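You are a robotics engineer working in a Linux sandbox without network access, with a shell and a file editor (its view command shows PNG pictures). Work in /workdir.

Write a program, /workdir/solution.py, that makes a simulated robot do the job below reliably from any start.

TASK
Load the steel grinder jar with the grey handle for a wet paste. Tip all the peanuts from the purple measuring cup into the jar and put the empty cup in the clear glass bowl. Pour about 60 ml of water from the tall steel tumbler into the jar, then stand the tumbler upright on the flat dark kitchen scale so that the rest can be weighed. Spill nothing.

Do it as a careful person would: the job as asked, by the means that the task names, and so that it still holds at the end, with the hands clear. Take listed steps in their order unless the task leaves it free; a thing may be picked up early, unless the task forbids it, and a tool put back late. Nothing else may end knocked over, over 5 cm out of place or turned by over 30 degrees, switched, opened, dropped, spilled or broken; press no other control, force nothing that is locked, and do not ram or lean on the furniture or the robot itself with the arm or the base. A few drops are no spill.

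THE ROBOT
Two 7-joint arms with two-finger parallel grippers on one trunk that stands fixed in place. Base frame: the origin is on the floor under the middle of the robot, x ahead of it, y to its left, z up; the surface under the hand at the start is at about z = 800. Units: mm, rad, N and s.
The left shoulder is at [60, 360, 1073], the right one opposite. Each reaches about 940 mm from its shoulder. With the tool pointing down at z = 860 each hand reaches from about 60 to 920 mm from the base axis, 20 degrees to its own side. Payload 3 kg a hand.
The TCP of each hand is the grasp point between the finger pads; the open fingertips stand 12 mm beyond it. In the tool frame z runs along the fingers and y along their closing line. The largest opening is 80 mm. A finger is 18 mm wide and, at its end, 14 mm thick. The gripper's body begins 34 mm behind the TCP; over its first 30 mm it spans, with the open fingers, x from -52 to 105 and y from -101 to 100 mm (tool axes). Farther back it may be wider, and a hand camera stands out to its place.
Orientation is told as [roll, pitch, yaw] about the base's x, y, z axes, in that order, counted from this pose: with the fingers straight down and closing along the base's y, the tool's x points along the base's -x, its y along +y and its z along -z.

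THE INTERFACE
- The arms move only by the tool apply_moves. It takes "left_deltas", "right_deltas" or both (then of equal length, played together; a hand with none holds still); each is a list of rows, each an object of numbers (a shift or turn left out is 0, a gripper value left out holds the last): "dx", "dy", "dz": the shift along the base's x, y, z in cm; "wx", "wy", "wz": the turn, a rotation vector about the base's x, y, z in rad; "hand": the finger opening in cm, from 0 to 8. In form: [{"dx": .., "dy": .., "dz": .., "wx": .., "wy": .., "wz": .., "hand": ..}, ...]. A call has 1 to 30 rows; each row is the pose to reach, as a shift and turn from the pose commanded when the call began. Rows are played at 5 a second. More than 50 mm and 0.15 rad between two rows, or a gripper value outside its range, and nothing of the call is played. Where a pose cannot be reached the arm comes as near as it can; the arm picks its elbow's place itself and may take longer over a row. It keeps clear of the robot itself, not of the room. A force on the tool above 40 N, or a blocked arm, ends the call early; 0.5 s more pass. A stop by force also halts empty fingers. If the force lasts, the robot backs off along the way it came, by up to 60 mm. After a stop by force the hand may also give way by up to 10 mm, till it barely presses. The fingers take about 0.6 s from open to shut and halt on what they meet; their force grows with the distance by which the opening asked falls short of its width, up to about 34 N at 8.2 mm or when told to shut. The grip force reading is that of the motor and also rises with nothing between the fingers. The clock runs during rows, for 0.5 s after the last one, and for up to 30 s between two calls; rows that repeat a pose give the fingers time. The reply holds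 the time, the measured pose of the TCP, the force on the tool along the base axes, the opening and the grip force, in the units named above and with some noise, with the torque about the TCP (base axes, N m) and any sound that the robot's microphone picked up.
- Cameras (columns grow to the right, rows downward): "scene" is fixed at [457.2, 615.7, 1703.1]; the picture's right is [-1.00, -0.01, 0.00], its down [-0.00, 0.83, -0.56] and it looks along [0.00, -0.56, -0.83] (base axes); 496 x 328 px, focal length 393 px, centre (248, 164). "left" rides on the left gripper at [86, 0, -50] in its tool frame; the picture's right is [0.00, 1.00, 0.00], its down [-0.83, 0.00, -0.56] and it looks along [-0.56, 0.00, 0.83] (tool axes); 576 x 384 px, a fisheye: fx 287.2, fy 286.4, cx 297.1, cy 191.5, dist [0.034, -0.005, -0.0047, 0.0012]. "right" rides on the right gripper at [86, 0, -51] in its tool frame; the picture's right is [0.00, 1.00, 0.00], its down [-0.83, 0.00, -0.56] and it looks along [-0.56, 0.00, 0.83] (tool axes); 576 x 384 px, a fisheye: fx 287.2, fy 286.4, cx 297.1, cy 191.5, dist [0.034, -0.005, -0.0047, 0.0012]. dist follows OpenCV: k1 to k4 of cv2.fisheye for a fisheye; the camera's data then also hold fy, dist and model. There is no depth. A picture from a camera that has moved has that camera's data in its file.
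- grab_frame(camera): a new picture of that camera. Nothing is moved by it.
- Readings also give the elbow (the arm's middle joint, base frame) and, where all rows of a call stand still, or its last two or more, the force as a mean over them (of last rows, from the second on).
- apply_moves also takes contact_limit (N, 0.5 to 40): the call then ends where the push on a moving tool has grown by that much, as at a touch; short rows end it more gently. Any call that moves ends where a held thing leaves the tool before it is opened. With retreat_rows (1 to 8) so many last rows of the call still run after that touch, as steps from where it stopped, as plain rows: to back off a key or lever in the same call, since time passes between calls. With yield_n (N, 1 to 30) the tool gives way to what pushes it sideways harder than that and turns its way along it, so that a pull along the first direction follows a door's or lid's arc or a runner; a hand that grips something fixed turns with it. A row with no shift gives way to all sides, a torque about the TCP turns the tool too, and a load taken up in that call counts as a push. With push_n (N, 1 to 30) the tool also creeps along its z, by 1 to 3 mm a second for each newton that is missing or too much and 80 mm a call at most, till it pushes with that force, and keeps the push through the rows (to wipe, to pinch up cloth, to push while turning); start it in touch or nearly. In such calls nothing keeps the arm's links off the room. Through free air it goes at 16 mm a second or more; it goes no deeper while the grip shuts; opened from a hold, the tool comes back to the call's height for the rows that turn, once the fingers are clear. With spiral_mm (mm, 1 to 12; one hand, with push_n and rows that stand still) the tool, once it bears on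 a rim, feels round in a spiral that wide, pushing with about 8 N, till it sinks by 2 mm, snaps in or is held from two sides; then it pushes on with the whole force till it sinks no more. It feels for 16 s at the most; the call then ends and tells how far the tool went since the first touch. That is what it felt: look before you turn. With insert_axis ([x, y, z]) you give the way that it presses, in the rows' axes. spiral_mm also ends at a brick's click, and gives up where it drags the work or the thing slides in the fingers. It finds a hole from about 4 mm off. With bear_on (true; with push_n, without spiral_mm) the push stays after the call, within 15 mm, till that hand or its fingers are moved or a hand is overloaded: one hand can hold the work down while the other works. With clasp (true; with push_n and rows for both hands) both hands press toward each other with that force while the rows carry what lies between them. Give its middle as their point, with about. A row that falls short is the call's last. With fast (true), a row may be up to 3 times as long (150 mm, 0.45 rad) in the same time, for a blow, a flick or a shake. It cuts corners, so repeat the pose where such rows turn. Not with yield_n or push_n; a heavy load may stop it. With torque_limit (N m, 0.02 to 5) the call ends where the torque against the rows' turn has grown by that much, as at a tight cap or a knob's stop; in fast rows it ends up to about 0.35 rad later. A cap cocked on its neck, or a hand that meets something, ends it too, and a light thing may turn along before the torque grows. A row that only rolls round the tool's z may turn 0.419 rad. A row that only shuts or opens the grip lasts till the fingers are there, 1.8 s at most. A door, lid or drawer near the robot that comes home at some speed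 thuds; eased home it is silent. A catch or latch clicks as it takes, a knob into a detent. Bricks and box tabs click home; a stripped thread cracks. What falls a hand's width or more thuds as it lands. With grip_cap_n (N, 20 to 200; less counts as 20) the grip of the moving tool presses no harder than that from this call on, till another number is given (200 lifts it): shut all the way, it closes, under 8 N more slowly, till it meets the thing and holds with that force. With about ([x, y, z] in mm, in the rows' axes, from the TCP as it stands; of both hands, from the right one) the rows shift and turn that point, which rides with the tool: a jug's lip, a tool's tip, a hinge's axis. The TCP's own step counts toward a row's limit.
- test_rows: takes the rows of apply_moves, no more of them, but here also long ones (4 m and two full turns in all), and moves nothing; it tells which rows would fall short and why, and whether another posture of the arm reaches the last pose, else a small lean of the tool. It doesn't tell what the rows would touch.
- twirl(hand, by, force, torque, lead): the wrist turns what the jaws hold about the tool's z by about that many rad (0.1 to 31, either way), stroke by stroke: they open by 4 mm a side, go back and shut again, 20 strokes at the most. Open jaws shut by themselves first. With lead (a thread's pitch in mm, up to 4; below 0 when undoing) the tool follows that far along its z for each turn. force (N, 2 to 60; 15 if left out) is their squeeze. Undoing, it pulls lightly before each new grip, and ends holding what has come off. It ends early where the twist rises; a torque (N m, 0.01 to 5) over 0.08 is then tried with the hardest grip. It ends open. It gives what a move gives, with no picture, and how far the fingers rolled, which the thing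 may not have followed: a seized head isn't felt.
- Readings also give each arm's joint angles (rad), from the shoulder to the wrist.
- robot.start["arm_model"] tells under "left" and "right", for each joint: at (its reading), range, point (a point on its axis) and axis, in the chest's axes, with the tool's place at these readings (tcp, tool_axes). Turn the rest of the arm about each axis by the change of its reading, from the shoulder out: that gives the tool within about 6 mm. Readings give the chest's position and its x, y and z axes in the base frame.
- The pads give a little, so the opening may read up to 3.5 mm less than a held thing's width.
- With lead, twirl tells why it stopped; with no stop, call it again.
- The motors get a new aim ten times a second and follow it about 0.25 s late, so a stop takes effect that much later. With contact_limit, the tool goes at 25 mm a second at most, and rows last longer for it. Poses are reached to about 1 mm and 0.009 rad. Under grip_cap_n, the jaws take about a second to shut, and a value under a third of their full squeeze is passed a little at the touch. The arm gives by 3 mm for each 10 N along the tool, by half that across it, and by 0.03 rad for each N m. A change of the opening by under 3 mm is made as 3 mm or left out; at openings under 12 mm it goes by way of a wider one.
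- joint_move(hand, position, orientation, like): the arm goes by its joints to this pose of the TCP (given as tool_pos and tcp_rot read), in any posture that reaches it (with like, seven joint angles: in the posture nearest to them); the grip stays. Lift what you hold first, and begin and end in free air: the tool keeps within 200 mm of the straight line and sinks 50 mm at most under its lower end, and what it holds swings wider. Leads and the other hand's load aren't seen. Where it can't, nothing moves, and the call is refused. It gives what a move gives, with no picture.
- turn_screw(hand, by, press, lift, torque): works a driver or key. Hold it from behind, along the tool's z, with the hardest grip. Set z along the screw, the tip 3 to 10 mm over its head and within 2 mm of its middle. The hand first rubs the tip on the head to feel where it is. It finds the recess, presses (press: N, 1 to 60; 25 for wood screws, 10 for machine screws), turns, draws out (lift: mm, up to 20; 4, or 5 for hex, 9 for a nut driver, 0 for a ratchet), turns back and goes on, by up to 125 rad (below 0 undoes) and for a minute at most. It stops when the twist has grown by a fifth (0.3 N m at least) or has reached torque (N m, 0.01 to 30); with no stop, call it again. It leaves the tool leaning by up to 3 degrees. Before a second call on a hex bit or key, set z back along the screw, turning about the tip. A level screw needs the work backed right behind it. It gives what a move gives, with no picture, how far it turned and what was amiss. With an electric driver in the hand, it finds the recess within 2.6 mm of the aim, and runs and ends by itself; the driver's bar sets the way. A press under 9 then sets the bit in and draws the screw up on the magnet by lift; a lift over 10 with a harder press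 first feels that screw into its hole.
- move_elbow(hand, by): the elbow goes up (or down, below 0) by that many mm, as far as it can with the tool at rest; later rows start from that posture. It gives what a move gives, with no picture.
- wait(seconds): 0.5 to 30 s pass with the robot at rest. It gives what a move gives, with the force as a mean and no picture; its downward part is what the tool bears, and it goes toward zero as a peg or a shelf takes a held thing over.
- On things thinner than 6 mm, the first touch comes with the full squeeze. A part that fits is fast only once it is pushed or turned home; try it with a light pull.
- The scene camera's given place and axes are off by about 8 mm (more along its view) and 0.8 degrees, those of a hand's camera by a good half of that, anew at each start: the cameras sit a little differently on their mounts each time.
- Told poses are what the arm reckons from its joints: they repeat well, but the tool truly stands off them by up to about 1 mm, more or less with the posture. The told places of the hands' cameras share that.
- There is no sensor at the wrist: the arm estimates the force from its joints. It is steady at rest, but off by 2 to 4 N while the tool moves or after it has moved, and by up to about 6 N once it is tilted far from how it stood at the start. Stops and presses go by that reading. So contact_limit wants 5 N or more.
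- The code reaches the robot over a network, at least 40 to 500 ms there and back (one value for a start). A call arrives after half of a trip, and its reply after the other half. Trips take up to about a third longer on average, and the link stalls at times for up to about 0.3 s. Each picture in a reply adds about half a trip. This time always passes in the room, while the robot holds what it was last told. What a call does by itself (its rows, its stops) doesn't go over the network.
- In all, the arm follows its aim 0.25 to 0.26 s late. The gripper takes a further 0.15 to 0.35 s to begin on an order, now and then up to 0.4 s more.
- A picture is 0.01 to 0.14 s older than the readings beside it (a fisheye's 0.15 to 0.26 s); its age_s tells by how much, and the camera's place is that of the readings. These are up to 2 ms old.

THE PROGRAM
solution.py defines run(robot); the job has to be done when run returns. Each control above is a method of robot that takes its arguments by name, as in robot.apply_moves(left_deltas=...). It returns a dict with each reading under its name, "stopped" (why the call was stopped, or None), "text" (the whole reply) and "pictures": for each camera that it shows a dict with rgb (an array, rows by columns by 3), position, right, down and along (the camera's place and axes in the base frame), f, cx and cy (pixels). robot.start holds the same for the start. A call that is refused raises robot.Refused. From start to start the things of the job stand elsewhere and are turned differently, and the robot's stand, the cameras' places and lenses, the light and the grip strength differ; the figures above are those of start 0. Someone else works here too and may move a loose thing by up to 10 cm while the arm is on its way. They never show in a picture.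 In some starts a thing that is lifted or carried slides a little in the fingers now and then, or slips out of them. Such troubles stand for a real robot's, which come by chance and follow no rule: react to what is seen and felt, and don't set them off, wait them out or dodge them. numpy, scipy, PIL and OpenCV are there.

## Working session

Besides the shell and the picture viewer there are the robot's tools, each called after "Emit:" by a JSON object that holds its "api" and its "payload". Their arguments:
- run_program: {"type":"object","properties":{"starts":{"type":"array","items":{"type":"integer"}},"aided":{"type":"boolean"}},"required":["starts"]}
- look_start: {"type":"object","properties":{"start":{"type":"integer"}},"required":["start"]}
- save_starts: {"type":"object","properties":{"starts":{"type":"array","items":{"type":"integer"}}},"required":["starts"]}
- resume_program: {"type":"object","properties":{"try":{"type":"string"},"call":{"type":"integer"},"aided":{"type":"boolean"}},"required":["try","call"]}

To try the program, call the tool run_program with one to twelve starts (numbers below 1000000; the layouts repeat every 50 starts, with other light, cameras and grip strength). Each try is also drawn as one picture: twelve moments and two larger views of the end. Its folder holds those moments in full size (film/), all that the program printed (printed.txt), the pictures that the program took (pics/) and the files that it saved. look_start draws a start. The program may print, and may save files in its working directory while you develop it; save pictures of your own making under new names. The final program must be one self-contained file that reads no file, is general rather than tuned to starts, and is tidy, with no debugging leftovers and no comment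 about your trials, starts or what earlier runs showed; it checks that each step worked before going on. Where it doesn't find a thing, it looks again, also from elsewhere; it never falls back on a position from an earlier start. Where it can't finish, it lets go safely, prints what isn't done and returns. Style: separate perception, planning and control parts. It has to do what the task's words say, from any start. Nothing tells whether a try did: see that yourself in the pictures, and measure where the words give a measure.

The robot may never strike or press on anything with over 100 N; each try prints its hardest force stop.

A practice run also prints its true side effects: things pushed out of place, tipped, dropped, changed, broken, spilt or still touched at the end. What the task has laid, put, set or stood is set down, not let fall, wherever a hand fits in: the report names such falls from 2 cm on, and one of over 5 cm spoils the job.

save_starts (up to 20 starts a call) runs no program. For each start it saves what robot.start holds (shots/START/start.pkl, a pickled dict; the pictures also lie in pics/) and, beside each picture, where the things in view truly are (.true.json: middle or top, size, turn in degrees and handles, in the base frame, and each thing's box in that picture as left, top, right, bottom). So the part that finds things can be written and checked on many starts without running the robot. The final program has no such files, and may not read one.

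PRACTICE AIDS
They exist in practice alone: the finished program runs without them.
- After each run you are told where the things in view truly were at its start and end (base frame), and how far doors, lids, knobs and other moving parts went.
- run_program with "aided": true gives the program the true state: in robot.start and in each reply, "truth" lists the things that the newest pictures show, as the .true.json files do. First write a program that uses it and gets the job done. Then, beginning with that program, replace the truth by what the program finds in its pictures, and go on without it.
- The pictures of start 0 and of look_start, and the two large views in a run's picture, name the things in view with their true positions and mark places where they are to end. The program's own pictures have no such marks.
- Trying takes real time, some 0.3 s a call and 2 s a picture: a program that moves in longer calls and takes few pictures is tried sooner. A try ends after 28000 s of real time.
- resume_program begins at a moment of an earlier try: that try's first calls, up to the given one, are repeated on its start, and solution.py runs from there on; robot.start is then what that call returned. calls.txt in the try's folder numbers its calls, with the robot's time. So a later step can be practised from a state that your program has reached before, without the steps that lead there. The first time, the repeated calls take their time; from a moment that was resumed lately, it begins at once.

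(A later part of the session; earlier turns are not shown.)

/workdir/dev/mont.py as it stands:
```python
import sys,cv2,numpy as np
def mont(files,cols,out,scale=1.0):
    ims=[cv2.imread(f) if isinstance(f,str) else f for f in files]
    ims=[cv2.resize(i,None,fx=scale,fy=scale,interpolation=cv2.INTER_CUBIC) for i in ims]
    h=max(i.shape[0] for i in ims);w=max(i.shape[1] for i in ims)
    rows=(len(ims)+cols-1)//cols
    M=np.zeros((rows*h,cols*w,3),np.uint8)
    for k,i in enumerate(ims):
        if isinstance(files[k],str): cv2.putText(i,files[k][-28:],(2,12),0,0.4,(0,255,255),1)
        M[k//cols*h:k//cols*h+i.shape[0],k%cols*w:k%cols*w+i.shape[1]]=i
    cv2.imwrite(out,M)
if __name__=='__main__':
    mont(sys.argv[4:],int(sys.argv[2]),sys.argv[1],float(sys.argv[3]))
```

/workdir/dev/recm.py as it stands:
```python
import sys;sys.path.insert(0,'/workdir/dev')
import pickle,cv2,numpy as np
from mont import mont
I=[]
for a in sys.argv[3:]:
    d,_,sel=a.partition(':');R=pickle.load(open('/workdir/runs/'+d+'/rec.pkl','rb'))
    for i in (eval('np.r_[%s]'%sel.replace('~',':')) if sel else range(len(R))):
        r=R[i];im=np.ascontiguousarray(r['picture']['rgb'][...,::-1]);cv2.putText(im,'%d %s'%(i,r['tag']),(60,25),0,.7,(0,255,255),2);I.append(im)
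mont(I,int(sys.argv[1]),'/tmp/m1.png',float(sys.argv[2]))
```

```bash
cd /workdir && grep -v -E "confirm|take_posture|survey" runs/010_start4/log.txt | cut -c1-210 | head -75
```

```text
  16.2 calibrate [] [ 3.28  1.68 -6.6   0.01 -0.   -0.  ] () 
  36.6 calibrate [] [ 4.48  3.77 -2.01  0.    0.   -0.01] () 
  36.6 locate ['jar'] <693.0 139.5 800.0 yaw -42.0 tilt 0.0> ((jar, locate, 0.82)) 
  36.6 locate ['tumbler'] <580.1 -98.3 800.0 yaw -0.0 tilt 0.0> ((tumbler, locate, 0.77)) 
  36.6 locate ['bowl'] <398.4 -454.3 800.0 yaw 0.0 tilt 0.0> ((bowl, locate, 0.67)) 
  36.6 locate ['cup'] <392.6 12.6 800.0 yaw 120.3 tilt 0.0> ((cup, locate, 0.67)) 
  36.6 locate ['scale'] <404.0 300.0 800.0 yaw -0.0 tilt 0.0> ((scale, locate, 0.80)) 
  36.6 best_pick ['cup'] (Pick left 7.3 <392.6 12.6 800.0 yaw 120.3 tilt 0.0> Grip L58 lean35 [ 0.88  0.45 -0.01  1.68 -0.1   1.62 -0.15], False) () 
  61.5 PIC 6 ['take_stock', 'pick_up'] ([408.0, -16.0, 817.0], -59.0, 0)
  63.9   pick_up l [422.2, -37.0, 888.4] w 55.9 F [-0.5, -1.1, 1.1] q [ 0.84  0.56  0.04  1.72 -0.12  1.47 -0.12] 
  65.2 PIC 7 ['aim_anew', 'pick_up'] ([408.0, -16.0, 817.0], -59.0, 0)
  67.1   pick_up l [420.9, -35.8, 872.7] w 55.9 F [-1.2, -0.2, 0.5] q [ 0.83  0.58  0.04  1.74 -0.12  1.43 -0.12] 
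  70.1   feel<pick_up l [421.2, -36.3, 830.6] w 55.9 F [-0.1, 0.1, -0.5] q [ 0.85  0.65  0.01  1.73 -0.11  1.36 -0.12] 
  71.6   set_opening<pick_up l [421.2, -36.3, 830.6] w 33.5 F [-0.1, 0.2, -0.5] q [ 0.85  0.65  0.01  1.73 -0.11  1.36 -0.12] 
  73.5   pick_up l [421.1, -36.7, 910.0] w 0.0 F [-0.5, -1.0, -0.4] q [ 0.85  0.52  0.02  1.72 -0.11  1.5  -0.13] stopped in row 7 (left hand): the held thing left the tool; the commanded pose is now the measur
  75.6   rise<recover l [421.2, -36.9, 979.9] w 0.0 F [-0.2, -0.2, -0.8] q [ 0.84  0.44  0.03  1.67 -0.11  1.64 -0.14] 
  75.6 best_pick ['cup'] (Pick left 7.1 <391.5 13.2 800.0 yaw 120.5 tilt 0.0> Grip L58 lean35 [ 0.88  0.45 -0.01  1.68 -0.09  1.62 -0.15], False) () 
  86.4 PIC 8 ['take_stock', 'pick_up'] ([416.0, -55.0, 817.0], -65.0, 0)
  89.1   seek<take_stock<pick_up l [450.3, -88.6, 1079.7] w 55.9 F [0.0, 1.3, -1.4] q [ 0.87  0.6   0.03  1.16 -0.11  1.99 -0.15] 
  90.5 PIC 9 ['seek', 'take_stock', 'pick_up'] ([416.0, -55.0, 817.0], -65.0, 0)
  93.2   seek<take_stock<pick_up l [420.3, -37.3, 970.1] w 55.9 F [0.0, -1.5, 0.3] q [ 0.84  0.45  0.04  1.68 -0.11  1.61 -0.13] 
  93.2 locate ['cup'] <403.3 -25.7 800.0 yaw 115.2 tilt 0.0> ((cup, locate, 0.84)) 
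  95.3   rise<recover l [420.8, -37.6, 980.3] w 55.9 F [1.3, -1.7, -0.9] q [ 0.84  0.43  0.04  1.67 -0.11  1.64 -0.13] 
  95.3 best_pick ['cup'] (Pick right 0.4 <403.3 -25.7 800.0 yaw 115.2 tilt 0.0> Grip L-0 lean5 [ 0.8  -0.04 -0.01  2.4  -0.11  0.81 -1.14], True) () 
 114.6 PIC 10 ['take_stock', 'pick_up'] ([416.0, -55.0, 817.0], -65.0, 0)
 117.0   pick_up r [402.1, -24.1, 884.9] w 79.9 F [0.8, -0.2, -0.1] q [ 0.77  0.13  0.02  2.44 -0.15  0.61 -1.06] 
 118.5 PIC 11 ['aim_anew', 'pick_up'] ([416.0, -55.0, 817.0], -65.0, 0)
 120.3   pick_up r [400.9, -25.2, 869.7] w 79.9 F [0.5, -0.1, 0.0] q [ 0.77  0.17  0.02  2.45 -0.16  0.56 -1.06] 
 123.2   feel<pick_up r [400.8, -25.4, 826.7] w 79.9 F [-0.3, 1.0, 1.9] q [ 0.81  0.28 -0.02  2.44 -0.18  0.46 -1.05] 
 125.3   set_opening<pick_up r [400.8, -25.3, 827.0] w 57.2 F [-0.3, 1.2, 1.9] q [ 0.81  0.28 -0.02  2.44 -0.18  0.46 -1.05] 
 128.4   pick_up r [400.7, -25.3, 966.9] w 57.2 F [0.7, 0.3, 0.0] q [ 0.78 -0.04  0.01  2.41 -0.11  0.81 -1.11] 
 128.4 route ['right'] Route 8.1 <400.8 -24.7 800.0 yaw 14.3 tilt 0.0> [ 0.75 -0.02  0.02  2.37  0.06  0.87  0.48] () 
 137.0   put_back r [400.9, -25.1, 966.6] w 57.2 F [-0.1, 1.2, 0.5] q [ 0.72 -0.02  0.04  2.38  0.05  0.87  0.48] 
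 138.4 PIC 12 ['take_stock', 'put_back'] ([369.0, -33.0, 957.0], -165.0, 0)
 138.4 held_pose ['cup'] <400.2 -25.0 939.9 yaw 15.0 tilt 0.4> ((0.69, 0.89)) rel <-0.9 0.3 0.1 yaw 0.8 tilt 0.5>
 140.7   set_down<put_back r [401.1, -25.2, 872.6] w 57.2 F [0.2, 0.5, 0.8] q [0.71 0.17 0.05 2.42 0.05 0.62 0.48] 
 142.1 PIC 13 ['set_down', 'put_back'] ([369.0, -33.0, 863.0], -165.0, 1)
 142.1 held_pose ['cup'] <400.4 -25.1 845.0 yaw 15.0 tilt 0.3> ((0.70, 0.92)) rel <-0.7 0.4 -0.4 yaw 0.8 tilt 0.4>
 144.3   set_down<put_back r [400.7, -25.5, 839.0] w 57.2 F [1.0, 0.4, 0.6] q [0.77 0.26 0.   2.42 0.07 0.54 0.46] 
 147.0   feel<set_down<put_back r [401.0, -25.3, 827.0] w 57.2 F [0.9, 0.4, 1.5] q [0.77 0.29 0.   2.42 0.08 0.51 0.46] stopped in row 10 (right hand): the force on the tool changed by as much as was asked; the
 148.3   set_opening<let_go<set_down<put_back r [401.0, -25.3, 826.9] w 79.1 F [0.8, 0.6, 1.1] q [0.77 0.29 0.   2.42 0.08 0.51 0.46] 
 150.8   rise<let_go<set_down<put_back r [400.9, -25.2, 927.1] w 79.1 F [0.5, -0.3, 0.6] q [0.76 0.05 0.01 2.4  0.05 0.76 0.48] 
 152.3 PIC 14 ['set_down', 'put_back'] ([369.0, -33.0, 817.0], -165.0, 0)
 152.3 best_pick ['cup'] (Pick left 6.6 <400.8 -24.7 800.0 yaw 14.3 tilt 0.0> Grip L58 lean35 [ 1.13 -0.04 -0.04  2.45 -0.9   0.8  -1.13], False) () 
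 170.3 PIC 15 ['take_stock', 'pick_up'] ([369.0, -33.0, 817.0], -165.0, 0)
 172.6   pick_up l [346.9, -41.0, 887.4] w 55.9 F [1.0, -0.5, -1.5] q [ 1.08  0.16 -0.02  2.43 -1.06  0.68 -0.94] 
 174.0 PIC 16 ['aim_anew', 'pick_up'] ([369.0, -33.0, 817.0], -165.0, 0)
 175.9   pick_up l [346.7, -41.2, 871.9] w 55.9 F [2.4, -0.8, -0.8] q [ 1.08  0.2  -0.03  2.42 -1.09  0.67 -0.89] 
 178.8   feel<pick_up l [347.0, -41.1, 830.0] w 55.9 F [1.2, -1.9, 0.2] q [ 1.14  0.31 -0.09  2.39 -1.17  0.61 -0.79] 
 180.8   set_opening<pick_up l [347.0, -41.1, 829.9] w 33.5 F [1.0, -1.3, -0.6] q [ 1.14  0.32 -0.09  2.39 -1.16  0.61 -0.79] 
 184.0   pick_up l [346.7, -41.0, 970.1] w 33.5 F [1.1, -1.0, -3.3] q [ 1.11 -0.03 -0.03  2.44 -0.88  0.81 -1.14] 
 184.0 route ['left'] Route 1.0 [90. 20.  0.] [ 0.8   0.64 -0.25  1.46 -0.47  1.25 -1.13] () 
 188.4    l [672.8, 49.4, 969.5] w 33.5 F [0.7, -0.7, -2.3] q [ 0.81  0.64 -0.26  1.47 -0.46  1.24 -1.14] 
 189.8 PIC 17 ['take_stock'] ([681.0, 72.0, 957.0], -109.0, 0)
 189.8 held_pose ['cup'] <692.5 102.7 940.1 yaw 71.3 tilt 0.5> ((0.94, 0.93)) rel <-0.7 -0.1 0.9 yaw 1.5 tilt 0.1>
 193.7   tilt<pour_peanuts l [672.9, 70.3, 997.6] w 33.5 F [0.9, -2.4, -1.6] q [ 0.43  0.34 -0.    1.88  0.17  0.66 -1.54] 
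 195.1 PIC 18 ['check_before_flow', 'pour_peanuts'] ([681.0, 79.0, 972.0], -115.0, 45)
 195.1 held_pose ['cup'] <692.5 89.1 937.7 yaw 76.7 tilt 45.7> ((0.94, 0.87)) rel <0.0 0.4 0.3 yaw 1.7 tilt 0.5>
 201.9   tilt<pour_peanuts l [673.7, 170.9, 987.4] w 33.5 F [1.3, -3.9, -2.0] q [-0.23  0.48  0.26  2.    1.62  1.31 -2.78] 
 203.3 PIC 19 ['pour_peanuts'] ([681.0, 149.0, 974.0], 124.0, 120)
 203.3 peanuts_show [] False (0) 
 209.0   tilt<pour_peanuts l [673.3, 50.8, 947.8] w 33.5 F [-0.1, -0.3, -0.5] q [ 0.78  0.66 -0.23  1.48 -0.48  1.22 -1.11] 
 210.4 PIC 20 ['pour_peanuts'] ([681.0, 73.0, 935.0], -109.0, 0)
 210.4 held_pose ['cup'] <692.9 104.3 918.6 yaw 71.3 tilt 0.3> ((0.94, 0.92)) rel <-0.8 -0.1 1.0 yaw 1.4 tilt -0.0>
 210.4 peanuts_show [] False (0) 
 212.0    l [673.0, 50.7, 969.7] w 33.5 F [0.5, -0.3, -2.6] q [ 0.78  0.63 -0.22  1.47 -0.48  1.25 -1.13] 
 212.0 route ['left'] None () 
 212.0 route ['left'] Route 2.1 <402.7 -26.2 800.0 yaw 95.1 tilt 0.0> [ 1.09  0.49 -0.11  1.63 -0.23  1.57 -0.43] () 
 217.9   put_back l [408.5, -83.6, 970.2] w 33.5 F [1.1, 0.7, -1.6] q [ 1.09  0.48 -0.11  1.64 -0.22  1.57 -0.44] 
 219.3 PIC 21 ['take_stock', 'put_back'] ([406.0, -60.0, 958.0], -83.0, 0)
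 219.3 held_pose ['cup'] <402.8 -26.9 940.7 yaw 96.6 tilt 0.1> ((0.94, 0.93)) rel <-0.6 0.4 0.9 yaw 1.4 tilt -0.3>
 221.2   set_down<put_back l [407.6, -83.6, 884.8] w 11.6 F [0.3, -0.4, -0.4] q [ 1.11  0.6  -0.13  1.68 -0.2   1.42 -0.41] stopped in row 5 (left hand): the held thing left the tool; the commanded pose is now 
 223.7   rise<recover l [407.6, -83.6, 980.1] w 0.0 F [0.4, -0.5, -0.7] q [ 1.1   0.47 -0.12  1.62 -0.22  1.59 -0.44] 
 223.7 best_pick ['cup'] (Pick right 2.3 <402.7 -26.2 800.0 yaw 15.1 tilt 0.0> Grip L58 lean35 [ 0.46 -0.31  0.33  2.8  -1.1   0.23 -1.57], False) () 
 240.1 PIC 22 ['take_stock', 'pick_up'] ([408.0, -86.0, 817.0], -97.0, 0)
```

```bash
cd /workdir && grep -v -E "confirm|take_posture|survey" runs/010_start4/log.txt | cut -c1-200 | sed -n '76,200p' | grep -E "PIC|held_pose|measure|route|best_pick|stopped|real"; python3 dev/recm.py 4 0.75 010_start4:7,8,9,10,21,22,-2,-1
```

```text
 244.2 PIC 23 ['seek', 'take_stock', 'pick_up'] ([408.0, -86.0, 817.0], -97.0, 0)
 248.7 best_pick ['cup'] (Pick right 1.9 <410.3 -51.6 800.0 yaw 82.9 tilt 0.0> Grip L58 lean35 [ 0.67 -0.29 -0.09  2.76  1.07  0.49  1.35], False) () 
 261.4 PIC 24 ['take_stock', 'pick_up'] ([408.0, -86.0, 817.0], -97.0, 0)
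 265.1 PIC 25 ['aim_anew', 'pick_up'] ([408.0, -86.0, 817.0], -97.0, 0)
 275.0 route ['right'] Route 1.2 <376.9 -448.6 817.5 yaw 165.0 tilt 30.0> [ 0.29  0.04 -0.56  2.27  0.01  1.45 -0.02] () 
 280.8 PIC 26 ['take_stock', 'put_away'] ([417.0, -460.0, 937.0], -14.0, 37)
 280.8 held_pose ['cup'] <400.0 -454.9 903.5 yaw 165.7 tilt 35.6> ((0.94, 0.49), (0.94, 0.73)) rel <-23.6 0.6 -36.4 yaw 0.8 tilt 35.7>
 284.8 route ['right'] Route 1.3 <372.6 -453.7 820.3 yaw 180.0 tilt 38.0> [ 0.29  0.51 -0.5   1.86 -0.05  2.04 -0.29] () 
 288.1 PIC 27 ['take_stock', 'put_away'] ([407.0, -454.0, 956.0], 0.0, 5)
 288.1 held_pose ['cup'] <373.8 -452.9 940.7 yaw 179.7 tilt 0.3> ((0.94, 0.75)) rel <-0.9 -0.1 1.0 yaw -0.2 tilt 0.4>
 292.9 PIC 28 ['set_down', 'put_away'] ([387.0, -456.0, 899.0], 0.0, 40)
 292.9 held_pose ['cup'] <370.1 -455.4 864.2 yaw 179.8 tilt 37.9> ((0.94, 0.76)) rel <0.1 0.1 -0.6 yaw -0.1 tilt -0.0>
 297.1   feel<set_down<put_away r [402.1, -456.0, 894.5] w 32.1 F [0.9, 0.6, 2.0] q [ 0.31  0.07 -0.53  2.47 -0.07  1.17 -0.17] stopped in row 6 (right hand): the force on the tool changed by as much 
 298.7   feel<set_down<put_away r [402.9, -455.9, 893.6] w 32.1 F [2.2, 0.8, 3.0] q [ 0.3   0.08 -0.53  2.47 -0.07  1.17 -0.17] stopped in row 4 (right hand): the force on the tool changed by as much 
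 300.2   feel<set_down<put_away r [402.6, -456.1, 894.0] w 32.1 F [1.1, 0.2, 1.8] q [ 0.3   0.07 -0.53  2.47 -0.07  1.17 -0.17] stopped in row 4 (right hand): the force on the tool changed by as much 
 305.6 PIC 29 ['set_down', 'put_away'] ([412.0, -457.0, 823.0], 4.0, 1)
 305.6 best_pick ['tumbler'] (Pick left 1.7 <580.1 -98.3 800.0 yaw 45.0 tilt 0.0> Grip L2 lean33 [ 0.95  0.52 -0.11  1.51 -0.56  1.22 -1.28], False) () 
 319.9 PIC 30 ['take_stock', 'pick_up'] ([580.0, -97.0, 848.0], -95.0, 0)
 323.6 PIC 31 ['aim_anew', 'pick_up'] ([580.0, -97.0, 848.0], -95.0, 0)
 333.0 route ['left'] Route 1.5 [60.  0.  8.] [ 0.73  0.41 -0.2   1.69 -0.56  1.13 -1.29] () 
 337.7 PIC 32 ['take_stock'] ([665.0, 94.0, 987.0], -79.0, 0)
 337.7 held_pose ['tumbler'] <666.9 92.6 941.0 yaw 60.0 tilt -0.4> ((0.73, 0.95)) rel <-0.4 -1.3 1.2 yaw -0.0 tilt 0.0>
 339.5 PIC 33 ['water_left', 'pour_water'] ([665.0, 94.0, 987.0], -79.0, 0)
 339.5 measure_water [] (<665.8 91.5 940.8 yaw 60.0 tilt 0.8>, 156.45) ((0.73, 1.00), 0.86, (0.73, 0.99), 0.86) 
 345.5 PIC 34 ['check_before_flow', 'pour_water'] ([655.0, 76.0, 951.0], -68.0, 47)
 345.5 held_pose ['tumbler'] <639.0 44.1 920.7 yaw 60.0 tilt 48.1> ((0.73, 0.83)) rel <1.0 0.1 -0.4 yaw 0.0 tilt -0.0>
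 360.9 PIC 35 ['water_left', 'pour_water'] ([669.0, 98.0, 973.0], -76.0, 2)
 360.9 measure_water [] (<670.0 96.8 926.6 yaw 60.0 tilt -0.9>, 100.89) ((0.74, 0.99), 0.88, (0.74, 0.98), 0.88) 
 362.9 route ['left'] Route 0.2 <422.0 300.0 818.0 yaw 105.0 tilt 0.0> [ 0.67 -0.29 -0.26  2.5  -0.53  1.35 -0.64] () 
 368.2 PIC 36 ['take_stock', 'put_away'] ([422.0, 301.0, 986.0], -31.0, 1)
 368.2 held_pose ['tumbler'] <422.9 299.3 939.8 yaw 105.0 tilt 0.2> ((0.73, 1.00)) rel <-0.6 0.5 0.1 yaw -0.0 tilt 0.0>
 371.9 PIC 37 ['set_down', 'put_away'] ([425.0, 298.0, 910.0], -31.0, 1)
 371.9 held_pose ['tumbler'] <425.5 296.6 862.9 yaw 105.0 tilt 0.2> ((0.75, 1.00)) rel <-0.4 0.9 -0.2 yaw -0.0 tilt 0.0>
 376.5   feel<set_down<put_away l [425.0, 293.6, 900.8] w 68.9 F [-1.1, 0.0, -1.8] q [ 0.67 -0.02 -0.3   2.58 -0.56  1.02 -0.53] stopped in row 8 (left hand): the force on the tool changed by as much 
 382.0 PIC 38 ['set_down', 'put_away'] ([424.0, 299.0, 866.0], -32.0, 0)
 382.0 held_pose ['tumbler'] <425.5 297.5 818.2 yaw 105.0 tilt -0.0> ((1.00, 1.00)) rel <0.4 -0.6 0.2 yaw 0.0 tilt -0.0>
 387.2 real 572.2029576301575
```

View /tmp/m1.png

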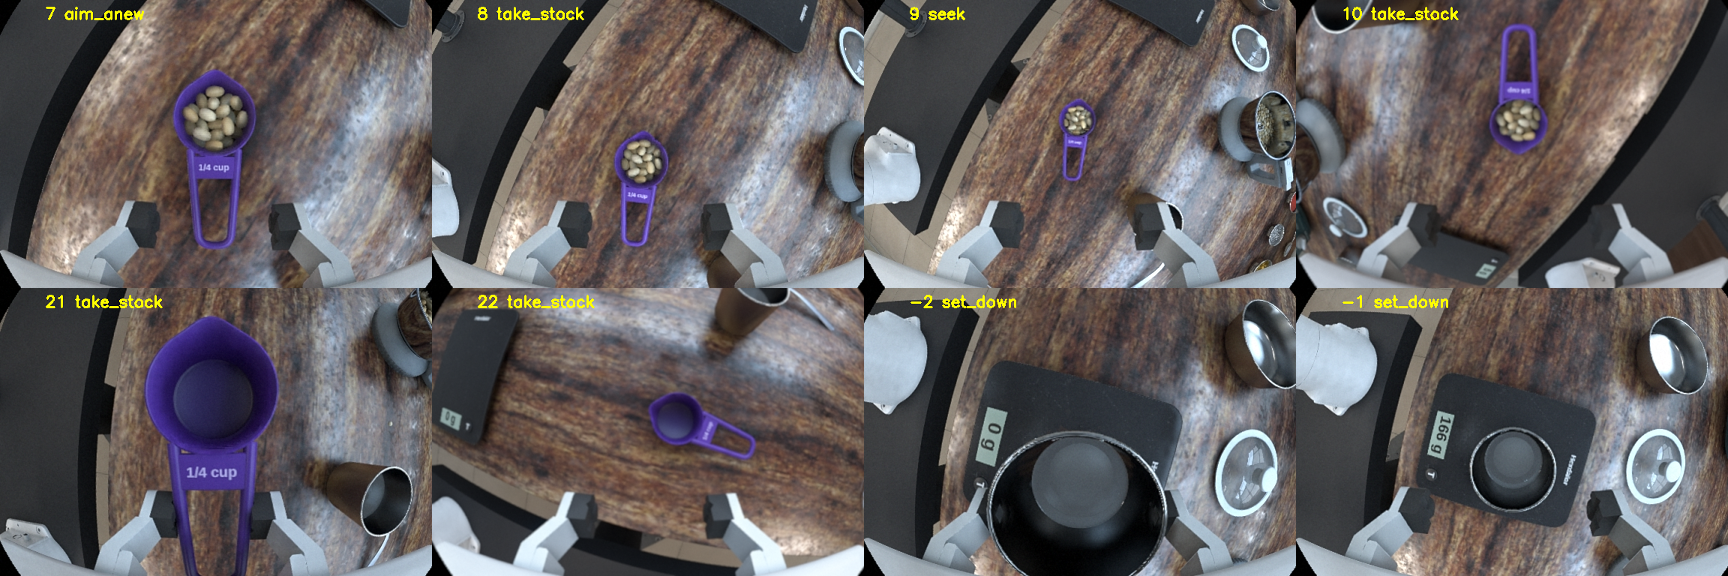

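```bash
cd /workdir && wc -l src/*.py dev/*.py && cat src/a_geometry.py && cat dev/build.sh && cat dev/x_debug.py
```

```text
  173 src/a_geometry.py
  398 src/b_perception.py
  485 src/c_planning.py
  421 src/d_control.py
   56 dev/base0.py
   72 dev/cal0.py
   27 dev/ik0.py
   44 dev/lib.py
   13 dev/mont.py
   11 dev/plotlay.py
    9 dev/recm.py
    9 dev/snaps.py
   16 dev/summ.py
   12 dev/t1.py
   19 dev/t10.py
   23 dev/t2.py
   11 dev/t3.py
   11 dev/t4.py
    6 dev/t5.py
   14 dev/t6.py
   13 dev/t7.py
   11 dev/t8.py
   12 dev/t9.py
   39 dev/tp.py
   27 dev/x_collect.py
   50 dev/x_debug.py
 1982 total
"""Load the grinder jar: peanuts from the measuring cup, then 60 ml of water from the tumbler.

Geometry    poses, and the shapes of the hand and of the things
Perception  camera calibration, finding the things, the pose of a held vessel, its contents
Planning    arm model, clearances, and the choice of arm, grasp, pour and set-down
Control     motions of the arms, and the steps of the job with their checks

Lengths are in mm, angles in rad, volumes in ml. A pose is a 4 x 4 matrix in the base frame.
"""
from copy import copy
from dataclasses import dataclass, replace
from functools import cache
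from itertools import combinations, islice, product

import cv2
import numpy as np
from scipy import ndimage, signal
from scipy.optimize import least_squares
from scipy.spatial.transform import Rotation

# ======================================================================================
# Geometry
# ======================================================================================

DEG = np.pi / 180
TABLE = 800.0
TABLE_FRONT = 410.0  # from this x on there surely is a table under a vessel
DOSE = 60.0
TOOL_DOWN = np.diag([-1.0, 1.0, -1.0, 1.0])


def shift(x=0.0, y=0.0, z=0.0):
    """Translations; like the rotations below it takes numbers or arrays of them."""
    offset = np.stack(np.broadcast_arrays(x, y, z), -1)
    pose = np.tile(np.eye(4), offset.shape[:-1] + (1, 1))
    pose[..., :3, 3] = offset
    return pose


def plane_turn(angle, i, j):
    pose = np.tile(np.eye(4), np.shape(angle) + (1, 1))
    pose[..., i, i] = pose[..., j, j] = np.cos(angle)
    pose[..., j, i] = np.sin(angle)
    pose[..., i, j] = -np.sin(angle)
    return pose


def turn_y(angle):
    return plane_turn(angle, 2, 0)


def turn_z(angle):
    return plane_turn(angle, 0, 1)


def twist(values):
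    """The pose given by a shift and a rotation vector."""
    pose = shift(*values[:3])
    pose[:3, :3] = Rotation.from_rotvec(values[3:]).as_matrix()
    return pose


def apply(pose, points):
    return points @ np.swapaxes(pose[..., :3, :3], -1, -2) + pose[..., None, :3, 3]


def difference(start, end):
    """Shift and rotation vector, in the base's axes, that lead from one pose to another."""
    turn = Rotation.from_matrix(end[:3, :3] @ start[:3, :3].T).as_rotvec()
    return end[:3, 3] - start[:3, 3], turn


def blend(start, end, share):
    move, turn = difference(start, end)
    pose = shift(*(start[:3, 3] + share * move))
    pose[:3, :3] = Rotation.from_rotvec(share * turn).as_matrix() @ start[:3, :3]
    return pose


def distance(a, b):
    return float(np.linalg.norm(a[:3, 3] - b[:3, 3]))


def heading(pose):
    return np.arctan2(-pose[..., 0, 1], pose[..., 1, 1])


def wrap(angle):
    return (angle + np.pi) % (2 * np.pi) - np.pi


def standing(x, y, yaw=0.0):
    """The pose of a thing that stands on the table."""
    return shift(x, y, TABLE) @ turn_z(yaw)


def leaning(lean):
    """The tool pointing down and by `lean` toward +x, with its camera on the +x side."""
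    return turn_y(-lean) @ np.diag([1.0, -1.0, -1.0, 1.0])


def ring(radius, z, count):
    angle = np.arange(count) * 2 * np.pi / count
    return np.stack([radius * np.cos(angle), radius * np.sin(angle), np.full(count, z)], -1)


def lattice(xs, ys, zs):
    return np.array(list(product(xs, ys, zs)), float)


# Each thing's frame lies on its axis, at its foot. The cup's spout and the jar's handle point
# along +x, the cup's handle and the scale's display lie toward -x.
RIM = {  # radius and height of the middle of the rim
    "cup": (28.5, 35.0), "tumbler": (35.3, 94.2), "jar": (56.0, 102.0), "bowl": (94.5, 87.0)}
HANDLE_HEIGHT = 31.0
SCALE_HALF = (110.0, 85.0)
SCALE_HEIGHT = 18.0
PAN_OFFSET = 18.0
BOWL_FLOOR = 5.5
CUP_FOOT = 24.0
WALL_SLOPE = 0.038

SURFACE = {
    "jar": np.vstack([ring(58, 104, 72), ring(55, 80, 24), ring(53, 55, 24), ring(64, 28, 24),
                      lattice(range(60, 115, 9), (-14, 0, 14), (112,)),
                      lattice((75, 105), (-14, 14), (30, 50, 70, 90))]),
    "tumbler": np.vstack([ring(36, 95, 36), ring(35, 70, 18), ring(34, 45, 18), ring(33, 20, 18)]),
    "bowl": np.vstack([ring(96.5, 88, 90), ring(93, 89, 90), ring(91, 62, 45), ring(79, 36, 36),
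                       ring(60, 14, 24)]),
    "cup": np.vstack([ring(30, 35, 18), lattice(range(-97, -30, 13), (-17, 17), (34,))]),
    "scale": lattice(range(-110, 111, 20), range(-85, 86, 17), (SCALE_HEIGHT,)),
}
FOOTPRINT = {  # upright cylinders that enclose a thing: place along its x, radius, height
    "jar": [(0, 66, 104), (88, 30, 112)], "tumbler": [(0, 36, 95)], "bowl": [(0, 97, 89)],
    "cup": [(0, 33, 35), (-48, 22, 35), (-80, 20, 35)], "scale": []}


def handle_half_width(x):
    return 18.7 + 0.07 * (x + 23)


def inner_radius(z):
    """Of the tumbler, at a height over its foot; its wall rounds off into the floor."""
    return 31.15 + WALL_SLOPE * z - (6 - np.sqrt(36 - np.clip(7 - z, 0, 6) ** 2))


def water_volume(level):
    z = np.linspace(1, level, 200)
    return np.pi * np.mean(inner_radius(z) ** 2) * (level - 1) / 1000


def water_kept(tilt):
    """The most that the tumbler holds at a tilt; the water stands a little over the lip."""
    z = np.linspace(1, 95, 200)
    radius = inner_radius(z)
    edge = np.clip((radius[-1] - ((95 - z) * np.cos(tilt) + 1.8) / np.sin(tilt)) / radius, -1, 1)
    return np.mean(radius ** 2 * (np.arccos(edge) - edge * np.sqrt(1 - edge ** 2))) * 94 / 1000


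def hand_boxes(opening):
    """Lower and upper corners of the boxes that make up the hand, in the tool frame."""
    gap = opening / 2
    return np.array([
        [(-9, gap, -10), (9, gap + 15, 12)], [(-9, -gap - 15, -10), (9, -gap, 12)],
        [(-11, gap, -34), (11, gap + 27, -10)], [(-11, -gap - 27, -34), (11, -gap, -10)],
        [(-21, -101, -66), (21, 101, -34)], [(-30, -103, -110), (30, 103, -66)],
        [(-52, -24, -84), (-21, 24, -35)], [(30, -10, -110), (80, 10, -60)],
        [(72, -17, -82), (113, 17, -39)], [(-50, -50, -160), (70, 50, -110)]], float)


def box_corners(boxes):
    return np.array([lattice(*box.T) for box in boxes])

cd /workdir; cat src/[a-d]_*.py dev/x_debug.py > solution.py; python3 -m pyflakes solution.py 2>/dev/null | head; python3 -c "compile(open('/workdir/solution.py').read(),'s','exec')"


# ---------------------------------------------------------------- practice-only recording
import pickle,sys,time,traceback
np.set_printoptions(precision=2,suppress=True,linewidth=220)
REC=[];TR={};LOG=open('log.txt','w');NOW=[0]
def log(*a): print('%6.1f'%NOW[0],*a,file=LOG,flush=True)
def fmt(x):
    if isinstance(x,np.ndarray) and x.shape==(4,4): return '<%.1f %.1f %.1f yaw %.1f tilt %.1f>'%(*x[:3,3],heading(x)/DEG,np.arccos(np.clip(x[2,2],-1,1))/DEG*(1 if x[2,0]<=0 else -1))
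    if isinstance(x,(tuple,list)): return '('+', '.join(map(fmt,x))+')'
    if isinstance(x,(float,np.floating)): return '%.2f'%x
    if isinstance(x,Grip): return 'Grip L%.0f lean%.0f'%(-x.pose[0,3],np.arccos(-x.pose[2,2])/DEG)
    if isinstance(x,Pick): return 'Pick %s %.1f %s %s %s'%(x.side,x.cost,fmt(x.vessel),fmt(x.grip),x.posture)
    if isinstance(x,Route): return 'Route %.1f %s %s'%(x.cost,fmt(x.way if x.way.ndim==2 else x.way/[DEG,DEG,1]),x.posture)
    return str(x)
def traced(f,n):
    def g(*a,**k):
        top=sys._getframe(1).f_code.co_name not in('rehearsed','best_pick','measure_water')
        if top: DBG.clear()
        r=f(*a,**k)
        if top: log(n,[x for x in a if isinstance(x,str)],fmt(r),fmt(DBG),'rel '+fmt(np.linalg.inv(a[2])@r) if n=='held_pose' and r is not None else '')
        return r
    return g
for n in('locate','confirm','held_pose','measure_water','peanuts_show','cup_shows_in','calibrate'): globals()[n]=traced(globals()[n],n)
for n in('best_pick','route'): setattr(Planner,n,traced(getattr(Planner,n),n))
class Spy:
    def __init__(s,r): s.r=r;s.start=r.start;s.Refused=r.Refused
    def __getattr__(s,n):
        def call(**k):
            rep=getattr(s.r,n)(**k);NOW[0]=rep.get('time_s',NOW[0])
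            f=sys._getframe(1);a=f.f_locals.get('self');names=[]
            while f and f.f_code.co_name not in('work','advance','run'): names.append(f.f_code.co_name);f=f.f_back
            if n=='grab_frame':
                TR.update({t['name']:t for t in rep.get('truth',[])})
                REC.append(dict(tag='s' if names[1]=='survey' else names[1],side=a.side,picture=rep['pictures'][a.side],tool=a.pose,width=a.width,truth=dict(TR),mount=a.mount,things=dict(JOB[0].things),grip=JOB[0].grip and JOB[0].grip.pose,name=JOB[0].name))
                log('PIC',len(REC)-1,names[1:],*[(t['centre'],t['yaw'],t['tilt']) for t in rep.get('truth',[]) if JOB[0].name in t['name'].split()])
            elif n!='wait':
                d=a.side
                log(' ','<'.join(x for x in names if x not in('play','move','carry','<genexpr>')),d[0],rep[d+'_tool_pos'],'w',rep[d+'_width'],'F',rep[d+'_contact_force'],'q',np.array(rep[d+'_joint angles']),rep['stopped'] or '',*[l[:300] for l in rep['text'].split('\n') if 'reach' in l or 'sound' in l or 'heard' in l])
            return rep
        return call
JOB=[];_init=Job.__init__
def init(s,r): _init(s,r);JOB.append(s)
Job.__init__=init
_run=run
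def run(robot):
    t0=time.time()
    try: _run(Spy(robot))
    finally:
        pickle.dump(REC,open('rec.pkl','wb'));log('real',time.time()-t0)
```

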